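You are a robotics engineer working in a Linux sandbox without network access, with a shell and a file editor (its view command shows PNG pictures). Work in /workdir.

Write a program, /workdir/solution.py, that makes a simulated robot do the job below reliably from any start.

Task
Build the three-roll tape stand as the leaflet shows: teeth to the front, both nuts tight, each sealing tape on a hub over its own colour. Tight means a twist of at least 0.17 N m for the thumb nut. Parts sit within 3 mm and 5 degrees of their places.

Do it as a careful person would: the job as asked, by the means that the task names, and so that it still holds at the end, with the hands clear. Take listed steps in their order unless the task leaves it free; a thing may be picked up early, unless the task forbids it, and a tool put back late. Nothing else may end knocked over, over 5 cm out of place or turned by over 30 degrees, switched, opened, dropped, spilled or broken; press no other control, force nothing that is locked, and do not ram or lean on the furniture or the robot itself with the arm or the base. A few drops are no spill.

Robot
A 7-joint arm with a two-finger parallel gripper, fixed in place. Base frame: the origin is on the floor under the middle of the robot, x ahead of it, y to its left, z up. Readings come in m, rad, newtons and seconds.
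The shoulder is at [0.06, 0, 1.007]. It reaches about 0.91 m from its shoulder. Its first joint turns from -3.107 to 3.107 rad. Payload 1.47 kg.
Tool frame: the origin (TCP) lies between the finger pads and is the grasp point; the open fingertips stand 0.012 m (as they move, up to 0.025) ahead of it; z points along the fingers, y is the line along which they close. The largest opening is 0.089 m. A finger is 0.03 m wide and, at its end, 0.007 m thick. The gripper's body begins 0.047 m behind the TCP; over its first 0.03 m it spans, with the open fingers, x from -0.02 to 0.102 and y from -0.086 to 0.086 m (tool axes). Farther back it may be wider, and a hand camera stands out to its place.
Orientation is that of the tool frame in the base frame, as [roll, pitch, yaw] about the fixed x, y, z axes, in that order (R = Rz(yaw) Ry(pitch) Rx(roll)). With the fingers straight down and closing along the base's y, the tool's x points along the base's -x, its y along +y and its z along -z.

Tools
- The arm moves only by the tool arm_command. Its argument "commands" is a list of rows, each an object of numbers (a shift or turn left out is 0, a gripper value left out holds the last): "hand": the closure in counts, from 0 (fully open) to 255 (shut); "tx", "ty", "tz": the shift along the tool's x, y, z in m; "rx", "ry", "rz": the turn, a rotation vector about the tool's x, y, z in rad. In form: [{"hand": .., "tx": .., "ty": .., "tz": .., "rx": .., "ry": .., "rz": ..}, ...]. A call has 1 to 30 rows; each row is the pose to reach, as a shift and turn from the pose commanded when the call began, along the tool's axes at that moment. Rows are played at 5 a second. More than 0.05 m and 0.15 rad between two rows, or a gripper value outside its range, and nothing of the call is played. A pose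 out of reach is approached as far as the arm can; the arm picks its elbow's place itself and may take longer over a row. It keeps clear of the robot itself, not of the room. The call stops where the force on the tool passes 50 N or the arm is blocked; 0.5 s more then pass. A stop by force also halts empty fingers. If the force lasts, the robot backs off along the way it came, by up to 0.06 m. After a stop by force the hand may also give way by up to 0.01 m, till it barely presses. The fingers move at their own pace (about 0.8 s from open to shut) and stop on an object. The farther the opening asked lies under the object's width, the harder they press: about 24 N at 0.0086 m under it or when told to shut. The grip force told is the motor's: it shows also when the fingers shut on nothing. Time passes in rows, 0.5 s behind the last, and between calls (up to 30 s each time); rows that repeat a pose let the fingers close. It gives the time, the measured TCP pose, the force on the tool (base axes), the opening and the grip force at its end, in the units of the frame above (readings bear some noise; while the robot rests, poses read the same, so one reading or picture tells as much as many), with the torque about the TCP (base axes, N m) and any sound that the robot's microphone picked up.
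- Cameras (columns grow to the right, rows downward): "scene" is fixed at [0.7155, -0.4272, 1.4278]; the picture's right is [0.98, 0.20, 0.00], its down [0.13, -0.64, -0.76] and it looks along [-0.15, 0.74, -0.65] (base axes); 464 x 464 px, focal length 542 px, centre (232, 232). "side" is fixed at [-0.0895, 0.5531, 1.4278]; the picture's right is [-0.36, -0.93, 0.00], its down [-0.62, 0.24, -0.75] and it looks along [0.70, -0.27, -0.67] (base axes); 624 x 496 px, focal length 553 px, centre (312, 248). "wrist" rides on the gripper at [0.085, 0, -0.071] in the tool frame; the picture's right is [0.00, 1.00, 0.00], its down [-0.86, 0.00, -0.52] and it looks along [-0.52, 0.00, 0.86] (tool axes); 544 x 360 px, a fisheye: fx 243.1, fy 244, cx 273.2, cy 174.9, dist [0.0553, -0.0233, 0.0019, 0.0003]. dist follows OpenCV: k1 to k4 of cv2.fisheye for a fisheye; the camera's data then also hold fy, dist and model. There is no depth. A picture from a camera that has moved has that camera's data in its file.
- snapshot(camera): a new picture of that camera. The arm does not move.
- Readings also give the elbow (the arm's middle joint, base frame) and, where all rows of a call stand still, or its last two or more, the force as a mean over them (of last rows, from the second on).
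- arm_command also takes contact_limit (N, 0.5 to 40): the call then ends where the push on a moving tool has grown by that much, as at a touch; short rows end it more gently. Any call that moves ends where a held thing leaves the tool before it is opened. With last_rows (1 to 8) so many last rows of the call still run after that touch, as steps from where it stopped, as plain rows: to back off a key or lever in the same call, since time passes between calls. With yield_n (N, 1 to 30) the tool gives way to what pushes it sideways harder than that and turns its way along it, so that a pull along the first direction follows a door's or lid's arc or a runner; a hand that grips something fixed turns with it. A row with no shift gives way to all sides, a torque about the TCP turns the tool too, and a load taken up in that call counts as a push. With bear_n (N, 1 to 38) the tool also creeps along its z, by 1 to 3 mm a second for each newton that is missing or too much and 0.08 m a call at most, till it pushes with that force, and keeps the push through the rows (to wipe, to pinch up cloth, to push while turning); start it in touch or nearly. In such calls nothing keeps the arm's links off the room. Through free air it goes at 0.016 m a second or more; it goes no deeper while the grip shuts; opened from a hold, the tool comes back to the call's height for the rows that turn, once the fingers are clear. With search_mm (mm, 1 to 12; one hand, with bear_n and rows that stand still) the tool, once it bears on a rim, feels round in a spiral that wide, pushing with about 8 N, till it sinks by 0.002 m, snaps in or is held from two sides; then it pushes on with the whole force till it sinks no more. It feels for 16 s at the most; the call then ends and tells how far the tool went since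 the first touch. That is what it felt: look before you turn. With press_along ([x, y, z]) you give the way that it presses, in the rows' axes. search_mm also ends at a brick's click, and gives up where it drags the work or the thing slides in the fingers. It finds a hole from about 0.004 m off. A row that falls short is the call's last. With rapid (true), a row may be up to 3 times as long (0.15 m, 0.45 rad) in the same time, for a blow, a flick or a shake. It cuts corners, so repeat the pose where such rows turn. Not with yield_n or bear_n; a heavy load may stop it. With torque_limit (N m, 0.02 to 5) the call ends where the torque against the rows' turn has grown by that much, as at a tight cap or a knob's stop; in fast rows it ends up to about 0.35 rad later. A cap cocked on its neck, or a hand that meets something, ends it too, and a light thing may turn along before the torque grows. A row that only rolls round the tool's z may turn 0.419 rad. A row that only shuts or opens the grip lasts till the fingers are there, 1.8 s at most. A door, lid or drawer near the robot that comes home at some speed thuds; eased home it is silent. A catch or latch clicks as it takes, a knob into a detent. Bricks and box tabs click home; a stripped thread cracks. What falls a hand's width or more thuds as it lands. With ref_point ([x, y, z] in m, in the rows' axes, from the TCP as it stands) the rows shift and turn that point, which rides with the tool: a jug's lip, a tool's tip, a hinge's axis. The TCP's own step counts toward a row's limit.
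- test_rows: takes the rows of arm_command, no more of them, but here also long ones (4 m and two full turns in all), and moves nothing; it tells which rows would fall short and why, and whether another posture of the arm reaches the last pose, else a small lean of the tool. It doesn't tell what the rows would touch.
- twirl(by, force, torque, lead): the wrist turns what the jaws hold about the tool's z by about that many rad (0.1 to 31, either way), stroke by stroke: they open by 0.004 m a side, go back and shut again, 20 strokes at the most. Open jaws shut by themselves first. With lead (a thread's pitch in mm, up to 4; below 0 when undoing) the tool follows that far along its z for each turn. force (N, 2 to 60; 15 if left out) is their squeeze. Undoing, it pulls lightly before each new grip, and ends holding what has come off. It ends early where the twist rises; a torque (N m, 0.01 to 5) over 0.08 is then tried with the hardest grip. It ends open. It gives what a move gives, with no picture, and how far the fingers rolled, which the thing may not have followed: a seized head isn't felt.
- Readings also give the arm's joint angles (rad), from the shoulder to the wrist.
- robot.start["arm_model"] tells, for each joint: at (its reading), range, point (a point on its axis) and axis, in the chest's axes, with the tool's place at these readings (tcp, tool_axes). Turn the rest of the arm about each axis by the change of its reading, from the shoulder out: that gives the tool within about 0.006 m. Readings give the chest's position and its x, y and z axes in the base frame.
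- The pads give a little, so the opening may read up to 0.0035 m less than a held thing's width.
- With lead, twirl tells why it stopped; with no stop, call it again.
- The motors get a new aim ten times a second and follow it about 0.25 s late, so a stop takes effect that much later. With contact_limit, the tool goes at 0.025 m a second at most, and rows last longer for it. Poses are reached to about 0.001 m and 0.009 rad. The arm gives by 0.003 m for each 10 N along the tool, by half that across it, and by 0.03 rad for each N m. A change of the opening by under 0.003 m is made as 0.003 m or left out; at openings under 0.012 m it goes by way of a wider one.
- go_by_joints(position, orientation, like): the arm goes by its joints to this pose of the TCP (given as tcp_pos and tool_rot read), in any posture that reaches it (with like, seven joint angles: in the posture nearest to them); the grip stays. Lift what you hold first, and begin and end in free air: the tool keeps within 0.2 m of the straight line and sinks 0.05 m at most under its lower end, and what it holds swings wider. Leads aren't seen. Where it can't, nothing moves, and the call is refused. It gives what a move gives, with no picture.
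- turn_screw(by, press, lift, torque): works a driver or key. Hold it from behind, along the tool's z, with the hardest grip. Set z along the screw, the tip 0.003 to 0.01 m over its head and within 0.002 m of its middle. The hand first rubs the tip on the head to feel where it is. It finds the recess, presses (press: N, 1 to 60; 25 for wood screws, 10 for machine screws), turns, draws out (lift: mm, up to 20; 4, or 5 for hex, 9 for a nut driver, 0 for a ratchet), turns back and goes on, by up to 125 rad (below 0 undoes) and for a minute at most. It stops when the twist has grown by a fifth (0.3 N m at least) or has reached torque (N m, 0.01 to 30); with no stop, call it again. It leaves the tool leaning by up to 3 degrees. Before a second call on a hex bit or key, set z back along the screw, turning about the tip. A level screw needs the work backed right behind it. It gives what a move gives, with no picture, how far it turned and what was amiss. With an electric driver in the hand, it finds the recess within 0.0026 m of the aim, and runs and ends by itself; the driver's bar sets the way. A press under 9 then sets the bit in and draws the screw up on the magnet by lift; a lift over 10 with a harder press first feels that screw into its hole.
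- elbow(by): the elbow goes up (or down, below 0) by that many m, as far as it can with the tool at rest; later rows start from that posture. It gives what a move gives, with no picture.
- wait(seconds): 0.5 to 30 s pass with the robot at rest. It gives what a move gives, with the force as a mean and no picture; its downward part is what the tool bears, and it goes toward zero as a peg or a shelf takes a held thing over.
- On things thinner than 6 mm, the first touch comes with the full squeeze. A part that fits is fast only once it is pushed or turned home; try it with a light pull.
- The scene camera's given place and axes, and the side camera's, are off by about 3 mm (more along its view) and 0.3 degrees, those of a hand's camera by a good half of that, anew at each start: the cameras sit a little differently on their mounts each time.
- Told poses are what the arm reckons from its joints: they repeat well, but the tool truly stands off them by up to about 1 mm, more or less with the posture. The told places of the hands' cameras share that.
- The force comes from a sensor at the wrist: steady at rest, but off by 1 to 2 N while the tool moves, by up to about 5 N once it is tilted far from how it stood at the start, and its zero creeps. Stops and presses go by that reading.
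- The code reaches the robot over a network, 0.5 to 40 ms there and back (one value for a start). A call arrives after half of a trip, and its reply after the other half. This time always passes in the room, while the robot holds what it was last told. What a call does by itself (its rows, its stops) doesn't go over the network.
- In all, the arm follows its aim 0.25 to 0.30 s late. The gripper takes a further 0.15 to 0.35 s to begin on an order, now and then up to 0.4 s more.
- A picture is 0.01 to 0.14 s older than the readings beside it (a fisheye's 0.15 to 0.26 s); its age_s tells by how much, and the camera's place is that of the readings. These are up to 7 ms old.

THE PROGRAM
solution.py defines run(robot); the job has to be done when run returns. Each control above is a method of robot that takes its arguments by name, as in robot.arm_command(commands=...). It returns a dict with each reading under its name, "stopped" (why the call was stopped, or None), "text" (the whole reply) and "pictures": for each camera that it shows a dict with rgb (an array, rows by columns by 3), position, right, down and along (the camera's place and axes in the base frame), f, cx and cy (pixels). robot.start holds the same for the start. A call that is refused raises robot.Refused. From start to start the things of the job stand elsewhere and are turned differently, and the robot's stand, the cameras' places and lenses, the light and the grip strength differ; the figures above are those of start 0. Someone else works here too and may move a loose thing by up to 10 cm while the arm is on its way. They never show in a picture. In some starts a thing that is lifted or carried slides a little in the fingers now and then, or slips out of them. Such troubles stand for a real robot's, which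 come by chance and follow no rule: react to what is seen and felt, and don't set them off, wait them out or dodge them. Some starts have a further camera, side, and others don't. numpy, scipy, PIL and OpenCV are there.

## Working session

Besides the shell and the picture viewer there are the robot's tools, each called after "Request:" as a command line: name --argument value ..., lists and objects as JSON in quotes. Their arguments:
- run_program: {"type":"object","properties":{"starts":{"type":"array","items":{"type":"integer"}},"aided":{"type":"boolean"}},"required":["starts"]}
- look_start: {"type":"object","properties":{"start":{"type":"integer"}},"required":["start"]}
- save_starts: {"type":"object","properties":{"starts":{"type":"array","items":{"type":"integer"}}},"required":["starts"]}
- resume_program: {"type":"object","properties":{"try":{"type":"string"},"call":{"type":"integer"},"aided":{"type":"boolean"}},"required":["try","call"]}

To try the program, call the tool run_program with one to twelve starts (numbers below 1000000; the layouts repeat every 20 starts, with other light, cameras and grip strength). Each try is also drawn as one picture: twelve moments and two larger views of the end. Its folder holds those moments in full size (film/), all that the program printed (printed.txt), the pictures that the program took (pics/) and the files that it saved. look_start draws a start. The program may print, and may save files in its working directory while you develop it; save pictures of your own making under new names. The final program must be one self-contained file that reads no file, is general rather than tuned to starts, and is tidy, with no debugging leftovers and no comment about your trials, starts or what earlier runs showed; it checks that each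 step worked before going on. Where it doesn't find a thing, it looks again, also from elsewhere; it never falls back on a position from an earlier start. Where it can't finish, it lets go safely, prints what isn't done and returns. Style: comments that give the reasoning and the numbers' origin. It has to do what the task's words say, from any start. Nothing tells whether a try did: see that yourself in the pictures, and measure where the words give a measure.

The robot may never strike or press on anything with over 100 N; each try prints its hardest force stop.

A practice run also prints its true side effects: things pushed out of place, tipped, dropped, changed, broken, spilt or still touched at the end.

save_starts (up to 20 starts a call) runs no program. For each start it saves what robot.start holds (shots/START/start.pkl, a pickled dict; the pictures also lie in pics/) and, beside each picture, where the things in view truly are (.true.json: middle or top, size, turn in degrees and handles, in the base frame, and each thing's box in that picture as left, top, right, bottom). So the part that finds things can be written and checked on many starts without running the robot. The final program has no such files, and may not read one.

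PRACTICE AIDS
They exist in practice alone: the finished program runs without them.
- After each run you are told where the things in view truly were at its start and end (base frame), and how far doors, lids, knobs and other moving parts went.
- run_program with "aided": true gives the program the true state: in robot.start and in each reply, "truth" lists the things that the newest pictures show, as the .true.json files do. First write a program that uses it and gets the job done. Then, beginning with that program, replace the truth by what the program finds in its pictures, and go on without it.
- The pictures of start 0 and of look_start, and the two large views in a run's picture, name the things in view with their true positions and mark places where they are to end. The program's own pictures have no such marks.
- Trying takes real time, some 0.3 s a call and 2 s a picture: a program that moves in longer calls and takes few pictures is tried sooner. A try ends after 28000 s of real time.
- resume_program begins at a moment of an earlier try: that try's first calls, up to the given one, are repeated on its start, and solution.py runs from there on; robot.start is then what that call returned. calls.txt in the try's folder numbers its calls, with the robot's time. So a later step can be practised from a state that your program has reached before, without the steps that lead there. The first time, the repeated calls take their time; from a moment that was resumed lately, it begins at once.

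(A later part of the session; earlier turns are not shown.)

```bash
cd /workdir && ls && wc -l src/*.py dev/main.py && cat src/a_head.py src/b_shapes.py
```

```text
dev
old
pics
runs
shots
solution.py
src
start0
v
    97 src/a_head.py
   340 src/b_shapes.py
   314 src/c_vision.py
   207 src/d_arm.py
   326 src/e_job.py
    72 src/f_grasps.py
   585 src/g_job.py
  1941 dev/main.py
  3882 total
"""Builds the three-roll tape stand: plates, guide rod, tear bar, nuts, rolls on hubs.

The program keeps a model of where every part is and always does the leaflet's first missing
step. A part that was moved, slipped or did not go home is searched for and taken up again
from wherever it lies. Parts are found with the wrist camera by matching edge models, since
sunlight can bleach their colours.

Lengths are in mm throughout; only class Arm speaks metres. A pose is a 4 x 4 matrix, in the
robot's base frame unless it is said to be in a part's.
"""
import functools
import itertools
from collections import namedtuple

import cv2
import numpy as np
from scipy.spatial import ConvexHull
from scipy.spatial.transform import Rotation

X, Y, Z = np.eye(3)
DEG = np.pi / 180
SAME = np.eye(4)


class Trouble(Exception):
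    """A step did not work out."""


# ---------------------------------------------------------------- poses

def shift(x=0.0, y=0.0, z=0.0):
    pose = np.eye(4)
    pose[:3, 3] = x, y, z
    return pose


def turn(axis, angle):
    pose = np.eye(4)
    pose[:3, :3] = cv2.Rodrigues(np.asarray(axis, float) * angle)[0]
    return pose


def yaws(step, span=360):
    return [turn(Z, angle * DEG) for angle in np.arange(0, span, step)]


def frame(origin, axes):
    pose = shift(*origin)
    pose[:3, :3] = Rotation.from_matrix(np.transpose(axes)).as_matrix()
    return pose


def nudge(step):
    """The pose for a shift and a rotation vector, six numbers in all."""
    return shift(*step[:3]) @ turn(step[3:], 1.0)


def gap(a, b):
    """Shift and rotation vector from pose a to pose b, along a's axes."""
    rel = inv(a) @ b
    return np.r_[rel[:3, 3], Rotation.from_matrix(rel[:3, :3]).as_rotvec()]


def inv(pose):
    return np.linalg.inv(pose)


def place(pose, points):
    return np.asarray(points, float) @ pose[:3, :3].T + pose[:3, 3]


def spot(pose):
    """The pose's place, with the base frame's axes."""
    return shift(*pose[:3, 3])


def heading(pose):
    return np.arctan2(pose[1, 0], pose[0, 0])


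def apart(a, b):
    """Level distance between two poses."""
    return np.linalg.norm(a[:2, 3] - b[:2, 3])


def backed(tool, distance):
    """The tool so far back up the steepest way that slides the pads along what is between them."""
    return shift(*distance * unit(Z - tool[2, 1] * tool[:3, 1])) @ tool


def unit(v):
    return v / (np.linalg.norm(v, axis=-1, keepdims=True) + 1e-12)


DOWN = turn(X, np.pi)  # fingers straight down, the camera's side toward +x
ABOUT = turn(Z, np.pi)
TIPPED, ROLLED = turn(Y, np.pi / 2), turn(X, np.pi / 2)


# ---------------------------------------------------------------- models of the parts

class Shape:
    """A part as sampled edges, to match in pictures, and convex solids, which hide and collide."""

    def __init__(self, name, step=4.0, round_=False, flips=(), lookalikes=(), lies=(SAME,)):
        self.name, self.step = name, step
        self.round = round_            # alike all round its z axis
        self.flips = [SAME, *flips]    # further turns that leave it as it is
        self.lookalikes = [SAME, *lookalikes]  # turns that change only its details
        self.lies = lies               # the ways it comes to lie on a level top
        self.points, self.tangents, self.corners = np.zeros((3, 0, 3))
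        self.barrels, self.solids = [], []

    def line(self, a, b):
        a, b = np.array(a, float), np.array(b, float)
        n = max(1, round(np.linalg.norm(b - a) / self.step))
        self.points = np.vstack([self.points, a + np.outer((np.arange(n) + 0.5) / n, b - a)])
        self.tangents = np.vstack([self.tangents, np.tile(unit(b - a), (n, 1))])

    def path(self, corners):
        for a, b in zip(corners, corners[1:]):
            self.line(a, b)

    def rectangle(self, x, y, z, wide, deep):
        self.path([(x + i * wide / 2, y + j * deep / 2, z)
                   for i, j in ((1, 1), (1, -1), (-1, -1), (-1, 1), (1, 1))])

    @staticmethod
    def spokes(axis, n):
        u = unit(np.cross(axis, np.eye(3)[abs(axis).argmin()]))
        angles = np.arange(n) * 2 * np.pi / n
        return np.outer(np.cos(angles), u) + np.outer(np.sin(angles), np.cross(axis, u))

    def ring(self, centre, radius):
        spokes = self.spokes(Z, max(10, round(2 * np.pi * radius / self.step)))
        self.points = np.vstack([self.points, centre + radius * spokes])
        self.tangents = np.vstack([self.tangents, np.cross(Z, spokes)])

    def solid(self, corners):
        self.corners = np.vstack([self.corners, corners])
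        self.solids.append(np.unique(ConvexHull(corners).equations.round(6), axis=0))

    def block(self, xs, ys, zs):
        self.solid(list(itertools.product(xs, ys, zs)))

    def board(self, x, y, top, wide, deep):
        """A block that stands on the desk, with its upper edges."""
        self.rectangle(x, y, top, wide, deep)
        self.block((x - wide / 2, x + wide / 2), (y - deep / 2, y + deep / 2), (0, top))

    def barrel(self, a, b, radius, outlined=True):
        a, b = np.array(a, float), np.array(b, float)
        rim = radius * self.spokes(unit(b - a), 16)
        self.solid(np.vstack([a + rim, b + rim]))
        if outlined:
            self.barrels.append((a, b, radius, max(1, round(np.linalg.norm(b - a) / self.step))))

    def add(self, other, pose=SAME):
        self.points = np.vstack([self.points, place(pose, other.points)])
        self.tangents = np.vstack([self.tangents, other.tangents @ pose[:3, :3].T])
        self.corners = np.vstack([self.corners, place(pose, other.corners)])
        self.solids += [planes @ inv(pose) for planes in other.solids]
        self.barrels += [(place(pose, a), place(pose, b), *rest) for a, b, *rest in other.barrels]
        return self

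    def radius(self):
        return np.linalg.norm(self.corners, axis=1).max()

    def symmetries(self):
        return [spin @ flip for flip in self.flips for spin in (yaws(15) if self.round else [SAME])]

    def span(self, pose):
        """The heights of its lowest and highest points."""
        heights = place(pose, self.corners)[:, 2]
        return heights.min(), heights.max()

    def offset(self, a, b):
        """The shift from pose a to pose b, and the angle between them as far as it makes a difference."""
        turns = [(inv(a) @ b @ flip)[:3, :3] for flip in self.flips]
        cosine = max(turned[2, 2] if self.round else (turned.trace() - 1) / 2 for turned in turns)
        return b[:3, 3] - a[:3, 3], np.arccos(np.clip(cosine, -1, 1))

    def hides(self, eye, points):
        """Which points a solid hides from the eye. Solids shrink by 0.3 mm to spare their own edges."""
        hidden = np.zeros(len(points), bool)
        for planes in self.solids:
            room = -(planes[:, :3] @ eye + planes[:, 3] + 0.3)
            rate = (points - eye) @ planes[:, :3].T
            cross = room / np.where(rate == 0, 1e-9, rate)
            enter = np.where(rate < 0, cross, 0).max(1).clip(0)
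            hidden |= enter < np.where(rate >= 0, cross, 1).min(1).clip(max=1)
        return hidden

    def clearance(self, points):
        """About how far the nearest of the points stays outside the solids."""
        return min((points @ planes[:, :3].T + planes[:, 3]).max(1).min() for planes in self.solids)

    def outline(self, eye):
        """Points and tangents of the edges and barrel contours that the eye sees."""
        points, tangents = [self.points], [self.tangents]
        for a, b, radius, n in self.barrels:
            along = unit(b - a)
            out = eye - a - along * ((eye - a) @ along)
            lean = radius / max(np.linalg.norm(out), radius)
            for side in (-1, 1) if lean < 1 else ():
                rim = lean * unit(out) + side * np.sqrt(1 - lean ** 2) * np.cross(along, unit(out))
                points.append(a + radius * rim + np.outer((np.arange(n) + 0.5) / n, b - a))
                tangents.append(np.tile(along, (n, 1)))
        points, tangents = np.vstack(points), np.vstack(tangents)
        seen = ~self.hides(eye, points)
        return points[seen], tangents[seen]


def separation(shape, pose, other, other_pose):
    """About how far two things are apart; below zero where they overlap."""
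    rel = inv(pose) @ other_pose
    coarse = np.linalg.norm(rel[:3, 3]) - shape.radius - other.radius
    if coarse > 40:
        return coarse
    return min(shape.clearance(place(rel, np.vstack([other.points, other.corners]))),
               other.clearance(place(inv(rel), np.vstack([shape.points, shape.corners]))))


# Sizes were measured on the kit. The base's axes: x to the right, y to the back, z up from the desk.
DESK = 730.0  # a first guess for the search; the look at the base measures it
BASE_TOP, SLOT_FLOOR, POST_TOP, STUD_TOP = 24.0, 14.0, 58.0, 79.0
SLOTS = (-63.0, -21.0, 21.0, 63.0)
BAYS = (-42.0, 0.0, 42.0)
STUD_X, STUD_Y = 88.0, -50.0
ROD_Y, ROD_Z = -22.0, SLOT_FLOOR + 38.0      # the rod's axis in the plates' front notches
AXLE_Y, AXLE_Z = 24.0, SLOT_FLOOR + 45.5     # a hub's axis in their rear notches


def base_shape():
    s = Shape("base", 5.0, lookalikes=[ABOUT])
    s.board(0, 0, BASE_TOP, 208, 144)
    for x in SLOTS:
        s.rectangle(x, 0, BASE_TOP, 13, 121.3)
    s.step = 3.0
    for x in BAYS:
        s.rectangle(x, AXLE_Y, BASE_TOP, 24, 30)  # the colour patches
    for x in (-STUD_X, STUD_X):
        s.barrel((x, STUD_Y, BASE_TOP), (x, STUD_Y, POST_TOP), 8)
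        s.ring((x, STUD_Y, POST_TOP), 8)
        s.barrel((x, STUD_Y, POST_TOP), (x, STUD_Y, STUD_TOP), 3, outlined=False)
    return s


def plate_shape():
    """Origin in the middle of the lower edge, axes as the base's once the plate stands in it."""
    s = Shape("cheek plate", 3.0, lookalikes=[ABOUT], lies=[SAME, TIPPED, inv(TIPPED)])
    front = [(-60, 44), (-29, 44), (-26.4, 40), (-26.4, 34)]
    middle = [(-17.6, 34), (-17.6, 41), (0, 56), (18, 56), (20.5, 52), (20.5, 42.5)]
    rear = [(27.5, 42.5), (27.5, 52), (30, 56), (48, 56), (60, 40)]
    profile = [(-60, 0)] + front + middle + rear + [(60, 0)]
    for x in (-6, 6):
        s.path([(x, y, z) for y, z in profile + profile[:1]])
    for y, z in profile:
        s.line((-6, y, z), (6, y, z))
    for piece in (front, middle, rear, [(-60, 34), (60, 34)], [(20, 42.5), (28, 42.5)]):
        s.solid([(x, y, h) for x in (-6, 6) for y, z in piece for h in (0, z)])
    return s


def rod_shape():
    """Origin in the middle, z along it. The 8 mm shaft mirrors the room and looks a little thinner."""
    s = Shape("guide rod", 2.0, round_=True, flips=[DOWN], lies=[TIPPED])
    for side in (-1, 1):
        s.barrel(side * 71 * Z, side * 85 * Z, 7)
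        s.ring(side * 71 * Z, 7)
        s.ring(side * 85 * Z, 7)
    s.step = 6.0
    for z in range(-71, 70, 24):  # in pieces, so that collision tests meet corners all along it
        s.barrel(z * Z, min(z + 24, 71) * Z, 3.8)
    return s


def bar_shape():
    """Origin in the middle of the underside, x along it, the toothed blade along the -y edge."""
    s = Shape("tear bar", 4.0, lookalikes=[ABOUT],
              lies=[SAME, ROLLED, inv(ROLLED), turn(X, -158 * DEG)])
    s.line((-100, 10, 8), (100, 10, 8))
    s.barrel((-72, -9.1, 14.3), (72, -9.1, 14.3), 1.2)  # the teeth shine as a ridge
    s.rectangle(0, 0, 0, 200, 20)
    s.step = 2.0
    for side in (-1, 1):
        s.path([(side * 73, -10, 8), (side * 100, -10, 8), (side * 100, 10, 8)])
        for z in (0.4, 7.9):
            s.ring((side * STUD_X, 0, z), 3.2)
    s.block((-100, 100), (-10, 10), (0.2, 8))
    s.block((-72, 72), (-10, -8.5), (0.2, 13.5))
    return s


def nut_shape():
    """Origin in the middle. The knurled wheel stands on a narrow boss."""
    s = Shape("thumb nut", 2.0, round_=True, lookalikes=[shift(z=4) @ DOWN], lies=[SAME, TIPPED, DOWN])
    s.barrel(-3 * Z, 7 * Z, 11.5)
    s.barrel(-7 * Z, -3 * Z, 6, outlined=False)
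    for z, radius in ((7, 11.5), (7, 3), (-3, 11.5), (-7, 3)):
        s.ring(z * Z, radius)
    return s


def hub_shape():
    """Origin in the middle of the barrel, z toward the flange. Loose, it lies on two of its rims."""
    s = Shape("roll hub", 2.0, round_=True, lies=[turn(Y, tilt * DEG) for tilt in (0, 82, 42, 153, 180)])
    s.ring(13.5 * Z, 15.5)
    s.barrel(12 * Z, 13.5 * Z, 15.5, outlined=False)
    s.barrel(-12 * Z, 12 * Z, 12)
    s.ring(-12 * Z, 12)
    s.barrel(-20 * Z, 20 * Z, 3, outlined=False)
    return s


def tape_shape(name="sealing tape", cored=True):
    """Origin in the middle."""
    s = Shape(name, 3.0, round_=True, flips=cored * [DOWN], lies=[SAME, TIPPED])
    s.barrel(-12 * Z, 12 * Z, 29)
    for side in (-1, 1):
        s.ring(side * 12 * Z, 29)
        if cored or side < 0:
            s.ring(side * 12 * Z, 12.8)
    return s


def roll_shape(proud=0):
    return tape_shape("tape on its hub", cored=False).add(HUB, shift(z=proud))


def rack_shape():
    s = Shape("plate rack")
    s.board(0, 0, 14, 144, 140)
    for x in (-54, -18, 18, 54):
        s.rectangle(x, 0, 14, 14, 122)
    return s


def cradle_shape():
    s = Shape("rest of rod and bar")
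    s.board(0, 0, 4, 220, 100)
    for x in (-54, 54):
        s.board(x, 0, 16, 7, 100)
        s.block((x - 3.5, x + 3.5), (18, 38), (16, 21))
    return s


def holder_shape():
    s = Shape("roll holder")
    s.board(0, 0, 14, 140, 256)
    for x in (8.5, 48.5):
        s.board(x, 0, 25, 6, 246)
    for y in (-90, 0, 90):
        s.ring((-46, y, 14), 3.7)
    return s


def leaflet_shape():
    """An A3 board that leans back; origin under the middle of its lower edge, y to the back."""
    s = Shape("leaflet", 8.0)
    face = Shape("face", 8.0)
    face.rectangle(0, 148.5, 0, 420, 297)
    face.rectangle(152, 62, 0, 92, 61)  # the dark picture "from above"
    for a, b in (((-200, 137), (200, 137)), *(((x, 8), (x, 265)) for x in (-100, 0, 100))):
        face.line((*a, 0), (*b, 0))
    s.add(face, shift(z=5.5) @ turn(X, 60 * DEG))
    s.solid([(x, y, z) for x in (-210, 210) for y, z in ((0, 0), (0, 5.5), (148.5, 262.5), (160, 0))])
    return s


BASE, PLATE, ROD, BAR = base_shape(), plate_shape(), rod_shape(), bar_shape()
NUT, HUB, TAPE = nut_shape(), hub_shape(), tape_shape()
ROLL = roll_shape()
RACK, CRADLE, HOLDER, LEAFLET = rack_shape(), cradle_shape(), holder_shape(), leaflet_shape()
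STANDING = (BASE, RACK, CRADLE, HOLDER, LEAFLET)  # these are never tipped over
RAIL_PLACES = [shift(28.5, y, 37) for y in (-90, 0, 90)]
BAR_PLACE = shift(0, -22, 16)

# The kit's holders, and where each has room for which part.
STATIONS = (
    (RACK, [(PLATE, shift(x, 0, 6)) for x in (-54, -18, 18, 54)]),
    (CRADLE, [(ROD, shift(0, 28, 20) @ TIPPED), (BAR, BAR_PLACE)]),
    (HOLDER, [(TAPE, pose) for pose in RAIL_PLACES] + [(HUB, shift(-46, y, 26)) for y in (-90, 0, 90)]),
)


# ---------------------------------------------------------------- models of the hand

def tip_reach(width):
    """How far the fingertips stand ahead of the TCP: they swing on links 55 mm long (12 to 25 mm)."""
    return np.sqrt(55 ** 2 - (width / 2 - 9) ** 2) - 29.4


def pads_shape(width):
    """The edges of the two finger pads that face the wrist camera, in the tool frame."""
    s = Shape("pads", 1.5)
    tip, half = tip_reach(width) - 2.2, 14.6
    for side in (-1, 1):
        inner = side * (width / 2 + 0.1)
        s.line((-half, inner, tip - 32), (-half, inner, tip - 3))
        s.line((-half + 3, inner, tip), (half - 3, inner, tip))
    return s


@functools.lru_cache(maxsize=None)
def fingers_shape(width, opening, margin=0.0):
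    """What pads, brackets and links sweep between two openings, and a margin round the pads."""
    s = Shape("fingers")
    tip, inner, outer = tip_reach(width), width / 2, opening / 2
    for side in (-1, 1):
        s.block((-15 - margin, 15 + margin), (side * (inner - margin / 2), side * (outer + 7 + margin)),
                (tip - 42, tip + margin / 3))
        s.block((-12, 12), (side * inner, side * (outer + 15)), (tip - 50, tip - 13))
        links = ((inner, tip - 38), (outer + 19, tip - 38), (outer + 45, tip - 62), (0, -70), (70, -70))
        s.solid([(x, side * y, z) for x in (-18, 18) for y, z in links])
    return s


def body_shape():
    """The gripper's body with its camera, the box on its other side, and the wrist behind them."""
    s = Shape("body", 6.0)
    s.block((-20, 102), (-45, 45), (-77, -47))
    s.rectangle(41, 0, -47, 122, 90)
    s.block((-55, -20), (-18, 18), (-116, -80))
    s.rectangle(-37.5, 0, -80, 35, 36)
    s.barrel(-77 * Z, -250 * Z, 42, outlined=False)
    return s


BODY = body_shape()


@functools.lru_cache(maxsize=None)
def hand_shape(width, opening):
    return Shape("hand").add(fingers_shape(width, opening)).add(BODY)
```

```bash
cd /workdir && cat src/c_vision.py
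```

```text
# ---------------------------------------------------------------- seeing

class View:
    """A wrist picture. `mount` corrects the camera's told pose and is shared by all views."""

    def __init__(self, picture, tool, width, mount, heeded=None):
        self.picture, self.rgb = picture, picture["rgb"]
        self.smooth = cv2.GaussianBlur(self.rgb.astype(np.float32), (0, 0), 0.7)
        self.tool, self.width, self.mount = tool, width, mount
        self.fingers = fingers_shape(round(width), round(width), 1.5)
        self.heeded = np.ones(self.rgb.shape[:2], np.float32) if heeded is None else heeded
        self.told = frame(1000 * np.array(picture["position"]), [picture[k] for k in ("right", "down", "along")])
        self.focal = np.array([picture["f"], picture["fy"]])
        self.centre = np.array([picture["cx"], picture["cy"]]) - 0.5  # OpenCV counts from a pixel's middle
        self.dist = np.r_[np.asarray(picture["dist"])[::-1], 1.0]

    @property
    def camera(self):
        return self.told @ self.mount

    def project(self, points, camera=None):
        """Pixels of points, by OpenCV's fisheye model."""
        local = place(inv(self.camera if camera is None else camera), points)
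        radius = np.hypot(local[..., 0], local[..., 1]) + 1e-9
        angle = np.arctan2(radius, local[..., 2]).clip(max=1.5)
        scale = angle * np.polyval(self.dist, angle ** 2) / radius
        return self.centre + self.focal * local[..., :2] * scale[..., None]

    def in_frame(self, pixels):
        """Inside the lens's circle and above the gripper's body, which fills the last 45 rows."""
        rows = pixels[..., 1]
        return ((np.linalg.norm(pixels - self.centre, axis=-1) < 1.05 * self.focal[0])
                & (rows > 4) & (rows < len(self.rgb) - 48))

    def sees(self, points, others=()):
        """Which points are in the frame and hidden neither by the fingers nor by other parts."""
        seen = self.in_frame(self.project(points))
        for shape, pose in [(self.fingers, self.tool), *others]:
            back = inv(pose)
            seen[seen] = ~shape.hides(place(back, self.camera[:3, 3]), place(back, points[seen]))
        return seen

    def outline(self, shape, pose, others=()):
        """Points and tangents, in the shape's own frame, of its edges that show here."""
        points, tangents = shape.outline(place(inv(pose), self.camera[:3, 3]))
        if shape.name == "pads":
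            return points, tangents
        seen = self.sees(place(pose, points), others)
        columns, rows = self.project(place(pose, points[seen])).round().astype(int).T
        seen[seen] = self.heeded[rows, columns] > 0
        return points[seen], tangents[seen]

    def heeding(self, weights):
        return View(self.picture, self.tool, self.width, self.mount, weights)

    def without(self, others):
        """This view, but heedless of the edges that the other things account for."""
        view = self.heeding(self.heeded.copy())
        for shape, pose in others:
            points, tangents = self.outline(shape, pose, [other for other in others if other[1] is not pose])
            ends = self.project(place(pose, np.stack([points - 2.5 * tangents, points + 2.5 * tangents], 1)))
            cv2.polylines(view.heeded, list(ends.round().astype(np.int32)), False, 0, 2)
        return view

    def since(self, old):
        """This view, heeding next to nothing but what has changed since an old one from the same pose."""
        now, before = (np.log(view.smooth + 15) for view in (self, old))
        now -= np.median(now - before, axis=(0, 1))
        near = np.ones((5, 5))  # the pose repeats to a pixel or two
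        changed = np.maximum(now - cv2.dilate(before, near), cv2.erode(before, near) - now).max(2) > 0.12
        changed = cv2.morphologyEx(changed.astype(np.float32), cv2.MORPH_OPEN, np.ones((2, 2)))
        return self.heeding(cv2.dilate(changed, np.ones((9, 9))).clip(0.01))

    def sample(self, pixels, picture=None):
        pixels = pixels.astype(np.float32)
        return cv2.remap(self.smooth if picture is None else picture, pixels[..., 0], pixels[..., 1], cv2.INTER_CUBIC)

    def match(self, shape, pose, reach, others=()):
        """Looks across each visible model edge, `reach` pixels each way, for an edge in the picture.

        Returns the model points, the normals and pixels of what was found, and weights from 0 to 1.
        """
        points, tangents = self.outline(shape, pose, others)
        if not len(points):
            return points, np.zeros((0, 2)), np.zeros((0, 2)), np.zeros(0)
        pixels = self.project(place(pose, points))
        along = unit(self.project(place(pose, points + 0.1 * tangents)) - pixels)
        normals = along[:, ::-1] * (1, -1)
        offsets = np.arange(-reach - 1, reach + 1.01, 0.25)
        across = pixels[:, None] + normals[:, None] * offsets[:, None]
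        strips = [self.sample(across + k * along[:, None]) for k in (-1.2, 0, 1.2)]
        profile = np.mean(strips, 0)
        level = profile.mean(2)[:, 2:-2] + 25
        slope = np.linalg.norm(profile[:, 4:] - profile[:, :-4], axis=2)
        # An edge that merely crosses the model's changes the picture along it as well.
        drift = np.linalg.norm(strips[2] - strips[0], axis=2)[:, 2:-2] / 2.4
        contrast = (slope - drift).clip(0) / level * self.sample(across, self.heeded)[:, 2:-2].clip(0, 1)
        weight = (contrast ** 2 / (contrast ** 2 + 0.045 ** 2))[:, 1:-1]
        peak = (slope[:, 1:-1] >= slope[:, 2:]) & (slope[:, 1:-1] >= slope[:, :-2])
        offsets = offsets[3:-3]
        merit = peak * weight * (0.6 + contrast[:, 1:-1].clip(max=0.4)) * np.exp(-(offsets / reach) ** 2)
        i, best = np.arange(len(points)), merit.argmax(1)
        a, b, c = slope[i, best], slope[i, best + 1], slope[i, best + 2]
        found = offsets[best] + 0.125 * ((a - c) / np.minimum(a - 2 * b + c, -1e-6)).clip(-1, 1)
        return points, normals, pixels + normals * found[:, None], (peak * weight)[i, best]

    def misses(self, pose, matches, camera=None):
        """How many pixels the matched model points lie beside their edges."""
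        points, normals, found, _ = matches
        return ((self.project(place(pose, points), camera) - found) * normals).sum(1)

    def edges(self):
        """Each pixel's edge direction, as a complex number with the angle doubled; 0 to 1 in size."""
        tone = np.log(self.smooth.clip(0) + 25)
        dx, dy = (cv2.Sobel(tone, cv2.CV_32F, *order, scale=0.125) for order in ((1, 0), (0, 1)))
        edges = -((dx + 1j * dy) ** 2).sum(2) / ((dx * dx + dy * dy).sum(2) + 0.06 ** 2) * self.heeded
        return cv2.GaussianBlur(np.dstack([edges.real, edges.imag]), (0, 0), 1.5)

    def votes(self, points, directions):
        """Which points show; and how well the picture agrees with an edge through them in each direction."""
        seen = self.sees(points)
        column, row = self.project(points[seen]).round().astype(int).T
        rays = unit(place(inv(self.camera), points[seen])).astype(np.float32)
        ways = (directions @ self.camera[:3, :3]).astype(np.float32)
        # How the directions run in the picture; the lens is taken to keep angles, as it nearly does.
        bend = (rays[:, 0] + 1j * rays[:, 1]) / (1 + rays[:, 2])
        runs = ways[:, :1] + 1j * ways[:, 1:2] - bend * (ways @ rays.T + ways[:, 2:])
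        edges = self.edges[row, column].view(np.complex64)[:, 0]
        return seen, (edges * runs.conj() ** 2).real / (abs(runs) ** 2 + 0.05)

    def tint(self, points):
        """The summed colour, less its grey, at those of the points that show. Glare adds nothing to it."""
        points = points[self.sees(points)]
        if not len(points):
            return np.zeros(3)
        colours = self.sample(self.project(points)[None])[0]
        return (colours - colours.mean(1, keepdims=True)).sum(0)


@functools.lru_cache(maxsize=None)
def leans(shape):
    """The ways a shape can lie or lean, so far apart that some corner's height differs by 9 mm."""
    kept, profiles = [], np.full((1, len(shape.corners)), np.inf)
    grid = itertools.product(range(0, 181 // len(shape.flips), 2), [0] if shape.round else range(0, 360, 2))
    for lean in [*shape.lies, *(turn(Y, tilt * DEG) @ turn(Z, spin * DEG) for tilt, spin in grid)]:
        heights = (shape.corners - shape.corners.mean(0)) @ lean[2, :3]
        if np.ptp(heights) < 100 and abs(profiles - heights).max(1).min() > min(9, shape.radius / 4):
            kept.append(lean)
            profiles = np.vstack([profiles, heights])
    return kept


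# Directions in space, about 25 degrees apart; the first eight are level.
DIRECTIONS = np.array([place(turn(Z, yaw * DEG) @ turn(Y, -slope * DEG), X)
                       for slope, step, span in ((0, 22.5, 180), (28, 30, 360), (58, 45, 360), (90, 1, 1))
                       for yaw in np.arange(0, span, step)])


def evidence(views, points, directions, quorum):
    """How well the views agree on an edge through each point in each direction. Near views count most."""
    total = np.zeros((len(directions), len(points)), np.float32)
    weights, counts = np.full(len(points), 1e-9), np.zeros(len(points))
    for view in views:
        seen, votes = view.votes(points, directions)
        weight = 1 / ((points[seen] - view.camera[:3, 3]) ** 2).sum(1)
        total[:, seen] += weight * votes
        weights[seen] += weight
        counts += seen
    return total / weights * np.minimum(counts / quorum, 1)


def search(views, shape, lies, centre, radius, rise, cell, spins=None):
    """Yields poses of a shape, the likeliest first. It lies in one of the ways given, up to `rise` over `centre`.

    The evidence for edges is gathered in a grid of cubic cells. For each lie and spin, that along
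    the edges which show from above is then summed for all places at once.
    """
    size = int(shape.radius / cell) + 2
    half, storeys = int(radius / cell) + size, int(rise / cell) + 1
    side = 2 * half + 1
    # At an unknown height, one view can't tell a part from a chance likeness nearer or farther along its rays.
    directions, quorum = (DIRECTIONS, 3) if rise else (DIRECTIONS[:8], 1)
    templates = []
    for lie in lies:
        lie = shift(z=-shape.span(lie)[0]) @ lie
        outline, tangents = shape.outline(place(inv(lie), 1e5 * Z))
        upright = shape.round and abs(lie[2, 2]) > 0.999
        for spin in spins or ([SAME] if upright else yaws(min(2.2 * cell / shape.radius / DEG, 20))):
            rest = spin @ lie
            x, y, z = np.round(place(rest, outline) / cell).astype(int).T
            agree = abs(tangents @ rest[:3, :3].T @ directions.T)
            entries = np.column_stack([agree.argmax(1), (z * side + y + size) * side + x + size])
            templates.append((rest, np.unique(entries[agree.max(1) > 0.9], axis=0)))
    used = np.unique(np.concatenate([entries[:, 1] for _, entries in templates]) // side ** 2)
    level = cell * np.array([(x, y, 0) for y in range(-half, half + 1) for x in range(-half, half + 1)])
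    grid = np.zeros((len(directions), used.max() + storeys + 1, side * side), np.int16)
    for layer in np.unique(used[:, None] + np.arange(storeys)):
        grid[:, layer] = np.round(60 * evidence(views, centre + level + cell * layer * Z, directions, quorum))
    grid = grid.reshape(len(directions), -1)
    found = []
    for rest, entries in templates:
        score = np.zeros(storeys * side * side, np.int16)
        for direction, offset in entries.tolist():
            score += grid[direction, offset:offset + len(score)]
        score = score.reshape(storeys, side, side)[:, :-2 * size, :-2 * size]
        best = score.max(0)
        peaks = np.argwhere(best == cv2.dilate(best, np.ones((7, 7))))
        for y, x in peaks[np.argsort(-best[tuple(peaks.T)])[:300 // len(templates) + 3]]:
            step = cell * np.array([x + size - half, y + size - half, score[:, y, x].argmax()])
            found.append((best[y, x] / np.sqrt(len(entries)), shift(*centre + step) @ rest))
    return (pose for _, pose in sorted(found, key=lambda entry: -entry[0])[:3000])


def distinct(shape, poses, count):
    """The first so many of the poses that differ by 10 mm or 20 degrees."""
    kept = []
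    for pose in poses:
        offsets = (shape.offset(pose, other) for other in kept)
        if not any(np.linalg.norm(step) < 10 and angle < 20 * DEG for step, angle in offsets):
            kept.append(pose)
        if len(kept) == count:
            break
    return kept


def adjust(misses, weights, amounts, reach):
    """One robust Gauss-Newton step; the amounts are in units of their own uncertainty.

    Returns the new amounts and the support: the share of the visible edges that the pictures bear out.
    """
    now, ones = misses(amounts), np.eye(len(amounts))
    slopes = np.column_stack([(misses(amounts + 1e-3 * e) - now) / 1e-3 for e in ones])
    step = np.zeros(len(amounts))
    for _ in range(6):
        # Cauchy weights; neighbouring samples err alike, so each counts as good to a pixel only.
        trust = weights / (1 + ((now + slopes @ step) / (0.3 * reach)) ** 2)
        step = -np.linalg.solve(slopes.T @ (slopes * trust[:, None]) + ones, slopes.T @ (now * trust) + amounts)
    return amounts + step, np.mean(weights * np.exp(-((now + slopes @ step) / 0.9) ** 2))


def refine(views, shape, pose, spread, others=(), reaches=(4, 2.5, 1.5, 1.5), axes=None):
    """Fits a pose to the edges in the views, and returns it with its support.

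    `spread` says how far the given pose may be off (mm and rad, 0 for not at all) along and about
    the axes of the pose `axes`; these are the base frame's, at the part's origin, if left out.
    """
    axes = spot(pose) if axes is None else axes
    spread = np.asarray(spread, float)
    free = np.eye(6)[spread > 0] * spread
    amounts, support = np.zeros(len(free)), 0.0

    def moved(by):
        return axes @ nudge(by @ free) @ inv(axes) @ pose

    def misses(by):
        return np.concatenate([view.misses(moved(by), match) for view, match in zip(views, matches)])

    for reach in reaches:
        matches = [view.match(shape, moved(amounts), reach, others) for view in views]
        weights = np.concatenate([match[3] for match in matches])
        if len(weights) < 15:
            return pose, 0.0
        amounts, support = adjust(misses, weights, amounts, reach)
    return moved(amounts), support * len(weights) / (len(weights) + 8 * len(views))  # a few edges prove little


def shortlist(views, shape, poses, spread, others, reach=4):
    """Refines all the poses roughly, and the best four with their lookalikes finely. Returns poses and supports."""
    rough = [refine(views, shape, pose, spread, others, (reach, 4, 2.5)) for pose in poses]
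    return [refine(views, shape, pose @ alike, spread, others)
            for pose, _ in sorted(rough, key=lambda fit: -fit[1])[:4] for alike in shape.lookalikes]


def best_of(views, shape, poses, spread, others):
    return max(shortlist(views, shape, poses, spread, others), key=lambda fit: fit[1])


def calibrate(views, base):
    """Finds how the camera truly sits on the gripper from views of the base and of the finger pads.

    Sets the views' shared mount, and returns the base's pose and its support.
    """
    mount = views[0].mount
    seen = [refine([view], BASE, base, (5, 5, 3, 0.01, 0.01, 0.03), reaches=(7, 5, 3, 2, 1.5))[0] for view in views]
    on_base = [view.match(BASE, pose, 1.5) for view, pose in zip(views, seen)]
    # How far off may be: the mount, the base (the desk is level), and in each view the told
    # pose of the tool and the fingers, which have play along their closing line.
    spread = np.array([(2, 2, 2, 0.004, 0.004, 0.004), (10, 10, 10, 0, 0, 0.05)]
                      + [(0.3, 0.3, 0.3, 0.0005, 0.0005, 0.0005), (0, 0.6, 0, 0, 0, 0)] * len(views))
    amounts = np.zeros(np.count_nonzero(spread))

    def unpack(by):
        steps = spread.copy()
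        steps[spread > 0] *= by
        return [nudge(step) for step in steps]

    def misses(by):
        seat, moved, *errors = unpack(by)
        return np.concatenate(
            [view.misses(base @ moved, match, view.tool @ error @ inv(view.tool) @ view.told @ seat)
             for view, match, error in zip(views, on_base, errors[::2])]
            + [view.misses(view.tool @ play, match, view.told @ seat)
               for view, match, play in zip(views, on_pads, errors[1::2])])

    for reach in (8, 5, 3, 2, 1.5, 1.5):
        on_pads = [view.match(pads_shape(view.width), view.tool @ play, reach)
                   for view, play in zip(views, unpack(amounts)[3::2])]
        weights = np.concatenate([match[3] for match in on_base + on_pads])
        amounts, support = adjust(misses, weights, amounts, reach)
        mount[:] = unpack(amounts)[0]
    return base @ unpack(amounts)[1], support
```

```bash
cd /workdir && cat src/e_job.py
```

```text
# ---------------------------------------------------------------- knowing where things are

class Part:
    def __init__(self, shape, pose, lost=False):
        self.shape, self.pose = shape, pose
        self.lost = lost      # it has to be searched for
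        self.plain = 0.33     # the least support that confirms it; a part that is absent gets up to 0.25
        self.failures = 0     # tries to take it that came to nothing
        self.decoys = []      # poses where it seemed to be, but wasn't
        self.strayed = False  # it was found off its place, so it may be in the way
        self.fast = False     # the nuts hold it to the base, so it can't have gone anywhere
        self.tight = False


def spun(shape, pose):
    """The same attitude; a round part is spun about its axis so that its y is level."""
    return pose @ turn(Z, np.arctan2(-pose[2, 1], -pose[2, 0])) if shape.round else pose


def levelled(shape, pose):
    """The pose tipped into the nearest attitude in which the part can rest on a level top."""
    pose = spun(shape, pose)
    ups = [pose[:3, :3] @ lie[2, :3] for lie in (*shape.lies, SAME, DOWN, ROLLED, inv(ROLLED))]
    up = max(ups, key=lambda up: up[2])
    middle = shift(*place(pose, shape.corners.mean(0)))
    return middle @ turn(unit(np.cross(up, Z)), np.arccos(min(up[2], 1))) @ inv(middle) @ pose


def settled(shape, pose):
    """Where a part comes to rest that is let go in this pose, in touch with a level top."""
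    level = levelled(shape, pose)
    return shift(z=shape.span(pose)[0] - shape.span(level)[0]) @ level


def sits(shape, pose, seat):
    """Inside the task's 3 mm and 5 degrees by what the camera may err; and fully down."""
    step, angle = shape.offset(seat, pose)
    return np.linalg.norm(step) < 2.6 and abs(step[2]) < 2 and angle < 3.5 * DEG


class Bench:
    """The things on the desk, and the looks that keep their poses up to date."""

    def __init__(self, robot):
        self.arm = Arm(robot, self.clearance)
        self.parts, self.base, self.holder, self.leaflet = [], None, None, None
        self.held, self.grip = None, None  # the part in the fingers, and its pose in the tool frame
        self.desk = DESK
        self.panorama = []                 # the first views of the whole desk

    def of(self, shape):
        return [part for part in self.parts if part.shape is shape]

    def others(self, *parts):
        return [(other.shape, other.pose) for other in self.parts if other not in parts and not other.lost]

    def clearance(self, points, *but):
        return min((shape.clearance(place(inv(pose), points)) for shape, pose in self.others(*but)), default=np.inf)

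    def riders(self, carrier):
        """The parts that lie on the base or on a holder."""
        if carrier.shape not in STANDING:
            return []
        return [part for part in self.parts if part.shape not in STANDING and part is not self.held and not part.lost
                and carrier.shape.clearance(place(inv(carrier.pose), [[*part.pose[:2, 3], self.desk + 2]])) < 0]

    def update(self, part, pose):
        for rider in self.riders(part):
            rider.pose = pose @ inv(part.pose) @ rider.pose
        part.pose, part.lost = pose, False

    # ------------------------------------------------------------ moving about

    def aloft(self, tool, load=np.inf):
        """The pose straight above, 25 mm clear of everything and of the finished stand's 90 mm.

        `load` is the height of the foot of a part that is yet to be taken there.
        """
        hand = hand_shape(18, 89)
        tops = [part.shape.span(part.pose)[1] for part in self.parts if part not in (self.held, self.leaflet)]
        top = self.desk + np.clip(max(tops, default=0) - self.desk, 90, 125)  # a plate on end is the tallest
        lowest = min(hand.span(tool)[0], self.held.shape.span(tool @ self.grip)[0] if self.held else load)
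        tool = shift(z=max(top + 25 - lowest, 0)) @ tool
        while self.leaflet and separation(hand, tool, LEAFLET, self.leaflet.pose) < 10:
            tool = shift(z=20) @ tool  # the leaflet leans back, so there is more room higher up
        return tool

    def rise(self):
        if self.aloft(self.arm.pose)[2, 3] > self.arm.pose[2, 3] + 3:
            self.arm.move(self.aloft(self.arm.aim), within=25)

    def go(self, goal, then=(), opening=None):
        """Up, across and down to the goal, in a posture from which the poses `then` can follow."""
        self.rise()
        self.arm.travel(self.aloft(goal), [goal, *then], self.aloft)
        self.arm.move(goal, opening=opening)

    def look(self):
        view = self.arm.look()
        if self.held:
            self.held.pose = view.tool @ self.grip
        return view

    def look_at(self, point, yaw, lean, distance, opening=89):
        """A view of the point, shifted in or out if the arm needs it. `yaw` counts from outward."""
        arm = self.arm
        outward = shift(*point) @ turn(Z, arm.azimuth(shift(*point)))
        for shifted in np.arange(0, 400, 40) * (1 if arm.reach(outward) < 500 else -1):
            tool = self.aloft(outward @ shift(shifted) @ turn(Z, yaw * DEG) @ DOWN
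                              @ turn(Y, lean * DEG) @ shift(15, 0, -distance))
            if arm.posture(tool)[1] < 6:
                break
        self.go(tool, opening=None if self.held else opening)
        return self.look()

    def circle(self, pose, distance=110):
        """Three views of a place from all round."""
        return [self.look_at((*pose[:2, 3], self.desk + 30), yaw, lean, distance, opening)
                for yaw, lean, opening in ((-115, 8, 89), (0, 31, 50), (115, 8, 89))]

    def overview(self, again):
        """Views of all the desk within reach, from about the height where the arm starts."""
        views = []
        for azimuth in (-20, 35, 70) if again else (-40, 10, 55):
            point = place(shift(*self.arm.shoulder[:2], self.desk) @ turn(Z, azimuth * DEG), (600 - 50 * again) * X)
            views.append(self.look_at(point, 0, 33, 370))
        return views

    def changes(self):
        """Takes the first views of the whole desk again, to heed only what is new in them."""
        views = []
        for old in self.panorama:
            self.go(old.tool, opening=None if self.held else 89)
            views.append(self.look().since(old))
        return views

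    # ------------------------------------------------------------ finding

    def whole(self, carrier):
        """A standing thing and its riders as one shape, and the other things."""
        riders = self.riders(carrier)
        shape = Shape(carrier.shape.name, lookalikes=carrier.shape.lookalikes[1:]).add(carrier.shape)
        for rider in riders:
            shape.add(rider.shape, inv(carrier.pose) @ rider.pose)
        return shape if riders else carrier.shape, self.others(carrier, *riders)

    def spy_standing(self, part, views, centre, radius):
        """Searches the views for a thing that stands on the desk, among the edges of no known thing."""
        shape, others = self.whole(part)
        views = [view.without(others) for view in views]
        poses = search(views, shape, [SAME], np.array([*centre[:2, 3], self.desk]), radius, 0, 2.5)
        return best_of(views, shape, distinct(shape, poses, 8), (4, 4, 1, 0, 0, 0.05), others)

    def spy(self, part, views, centre, radius):
        """Like spy_standing, but a part may lie or lean on anything up to the plates' tops."""
        if part.shape in STANDING:
            return self.spy_standing(part, views, centre, radius)
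        shape, others = part.shape, self.others(part)
        views = [view.without(others) for view in views]

        def likeliest(lies, within, count):
            cell = np.clip(shape.radius / 6, 3, 4)
            poses = search(views, shape, lies, np.array([*centre[:2, 3], self.desk]), within, 68, cell)
            poses = (pose for pose in poses if sum(view.in_frame(view.project(pose[:3, 3])) for view in views) > 1)
            # What seems afloat may rest on another lost part, so the very likeliest of those are tried too.
            poses = (pose for rank, pose in enumerate(poses) if self.credit(part, pose, 9) > (0 if rank < 30 else 0.9))
            return distinct(shape, poses, count)

        # Mostly it lies level and near by; those poses get a heat of their own, lest chance likenesses crowd them out.
        heats = (likeliest(leans(shape), radius, 40), [centre, *likeliest(shape.lies, 60, 20)])
        fits = []
        for pose, support in (fit for poses in heats
                              for fit in shortlist(views, shape, poses, (4, 4, 4, 0.1, 0.1, 0.1), others, 7)):
            # A free fit is often 10 degrees off, and with its two more freedoms it scores a little too well.
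            level, borne = refine(views, shape, levelled(shape, pose), (2, 2, 2, 0, 0, 0.05), others)
            fits += [(level, borne * self.credit(part, level, 3)),
                     (pose, 0.87 * support * self.credit(part, pose, 4, leaning=True))]
        # Far from the middle of the views, the fisheye shows so little that a chance likeness can score as well.
        pose, support = max(fits, key=lambda fit: fit[1] * (1 if apart(fit[0], centre) < 0.7 * radius else 0.85))
        return spun(shape, pose), support

    def fits_in(self, part, pose, margin, *but):
        """Whether the part would keep this margin from the desk and from other things."""
        return part.shape.span(pose)[0] - self.desk > min(margin, -1) and all(
            separation(part.shape, pose, shape, at) > margin for shape, at in self.others(part, *but))

    def credit(self, part, pose, slack, leaning=False):
        """How far to believe in a pose: not at all inside a thing, far off or at a decoy; less if nothing bears it."""
        # Slots, holes and cores are modelled as solid, so an overlap with what has them proves nothing.
        hollow = [self.base, self.holder, *self.of(RACK), *self.of({HUB: TAPE, TAPE: HUB}.get(part.shape))]
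        # The bright core of a bare tape looks like a hub's flange, so it counts among a hub's decoys.
        decoys = part.decoys + [tape.pose for tape in self.of(TAPE) if part.shape is HUB]
        if (self.clearance([pose[:3, 3]], part, self.leaflet) > 180 or not self.fits_in(part, pose, -slack, *hollow)
                or any(np.linalg.norm((pose - at)[:3, 3]) < 10 for at in decoys)):
            return 0.0
        gaps = [separation(part.shape, pose, shape, at) for shape, at in self.others(part)]
        return 1.0 if min(gaps + (not leaning) * [part.shape.span(pose)[0] - self.desk]) < slack else 0.65

    def stays(self, part, views):
        """Whether the views show the part at its pose, and no worse than at any pose a little off."""
        if part.fast:
            return True
        others, shape = self.others(part), part.shape
        _, support = refine(views, shape, part.pose, (0.5, 0.5, 0.5, 0, 0, 0.004), others, (2.5, 1.5, 1.5))
        fits = [refine(views, shape, shift(z=height) @ part.pose, (2, 2, 2, 0.04, 0.04, 0.04), others, (6, 4, 2.5, 1.5))
                for height in (0, 4, 8)]
        pose, best = max(fits, key=lambda fit: fit[1])
        part.lost = best < part.plain or (support < 0.85 * best and not sits(shape, pose, part.pose))
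        return not part.lost

    def review(self, views, centre):
        """Checks the things round a place, since one that fell or was moved may have taken others with it."""
        near = [part for part in self.parts if not part.lost and part is not self.leaflet and part is not self.held
                and apart(part.pose, centre) < 50 + part.shape.radius]
        for part in sorted(near, key=lambda part: part.shape not in STANDING):
            if part.shape not in STANDING:
                self.stays(part, views)
            elif not self.refit(part, views, 3):
                pose, support = self.spy_standing(part, views, part.pose, 120)
                if support > part.plain:
                    self.update(part, pose)

    def find(self, part):
        """Searches round where the part was last, then all over the desk; only a close look counts.

        A weak find is taken only after the search elsewhere has brought nothing better.
        """
        last, decoys = part.pose, part.decoys
        guess, finds = last, []
        for attempt in range(7):
            views = self.circle(guess)
            if part.shape not in STANDING:
                self.review(views, guess)
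                if attempt == 0 and part.failures < 2 and self.credit(part, last, 4) and self.stays(part, views):
                    return views
            pose, support = self.spy(part, views, guess, 100 if attempt else 160)
            if apart(pose, guess) < 70 or support < 0.25:
                finds.append((support + 0.15 * (support > 0.2 and apart(pose, last) < 3), support, pose, views))
                merit, support, best, views = max(finds, key=lambda find: find[0])
                # With each vain search the bar sinks toward the 0.25 that a chance likeness can get.
                if merit > max(0.45 - 0.05 * len(finds), 0.27):
                    part.plain, part.decoys = min(0.33, 0.6 * support), decoys  # it may show but faintly in this light
                    self.update(part, best)
                    part.strayed = True
                    return views
                part.decoys = part.decoys + [pose]
                views = self.changes() if len(finds) % 2 else self.overview(True)
                pose, _ = self.spy(part, views, last, 300)
            guess = pose
        part.decoys = []
        raise Trouble(f"the {part.shape.name} is nowhere to be seen")

    def refit(self, part, views, spread=2.0):
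        """Follows a resting part from its last pose, if the views bear it out there."""
        pose, support = refine(views, part.shape, part.pose, (spread, spread, 1.0, 0, 0, spread / 100),
                               self.others(part), (6, 4, 2.5, 1.5, 1.5) if spread > 2 else (3, 2, 1.5))
        if support > part.plain:
            self.update(part, pose)
        return support > part.plain

    def track(self, part, views, spread=2.0):
        if not self.refit(part, views, spread):
            part.lost = True
            raise Trouble(f"the {part.shape.name} is not where it was")

    def survey(self):
        """Finds the base, calibrates the camera on it, then finds the holders with their parts, and the nuts."""
        self.panorama = self.overview(False)
        views = list(self.panorama)
        self.base = Part(BASE, self.nowhere())
        close = self.discover(self.base, [], views, shift(*self.arm.shoulder) @ shift(300), 650)
        self.base.pose, _ = calibrate(close, self.base.pose)
        self.desk = self.base.pose[2, 3]
        patch = np.array(list(itertools.product((-7, 0, 7), AXLE_Y + np.array([-9, 0, 9]), [BASE_TOP])))
        patches = [sum(view.tint(place(self.base.pose @ shift(x), patch)) for view in close) for x in BAYS]
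        views += close
        for holder, places in STATIONS:
            station = Part(holder, self.nowhere())
            parts = [Part(shape, station.pose @ pose) for shape, pose in places]
            close = self.discover(station, parts, views, self.base.pose, 450)
            for part in parts:
                poses = [part.pose @ alike for alike in part.shape.lookalikes]
                part.pose, support = best_of(close, part.shape, poses, (2, 2, 1, 0, 0, 0.02), self.others(part))
                part.lost = support < part.plain
            views += close
        self.holder = self.of(HOLDER)[0]
        self.note_leaflet(views)
        for _ in range(2):
            nut = Part(NUT, self.base.pose)
            nut.pose, support = self.spy_standing(nut, views, self.base.pose, 400)
            nut.lost = support < nut.plain
            self.parts.append(nut)
        return patches, views

    def note_leaflet(self, views):
        """Adds the leaflet, which faces the robot, as an obstacle if it stands near the base."""
        leaflet = Part(LEAFLET, self.base.pose)
        facing = [turn(Z, self.arm.azimuth(leaflet.pose) + angle * DEG) for angle in range(-160, -19, 2)]
        poses = search(views, LEAFLET, [SAME], leaflet.pose[:3, 3], 300, 0, 3.0, facing)
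        # Its long level edges leave its place along them open.
        poses = [pose @ shift(x) for pose in distinct(LEAFLET, poses, 20) for x in (-12, 0, 12)]
        leaflet.pose, support = best_of(views, LEAFLET, poses, (8, 8, 1, 0, 0, 0.03), self.others())
        if support > 0.3:
            self.leaflet = leaflet
            self.parts.append(leaflet)

    def nowhere(self):
        """A place for things that are yet to be found: behind the robot."""
        return shift(-1000, 0, self.desk)

    def discover(self, carrier, riders, views, centre, radius):
        """Finds a thing that stands on the desk, with the parts on it. Returns the close views that confirm it."""
        self.parts += [carrier, *riders]
        for again in (False, True):
            if again:
                views += self.overview(True)
            pose, _ = self.spy_standing(carrier, views, centre, radius)
            close = self.circle(pose)
            shape, others = self.whole(carrier)
            pose, support = best_of(close, shape, [pose], (5, 5, 3, 0, 0, 0.05), others)
            if support > 0.25:
                self.update(carrier, pose)
                return close
        raise Trouble(f"the {carrier.shape.name} is nowhere to be seen")
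```

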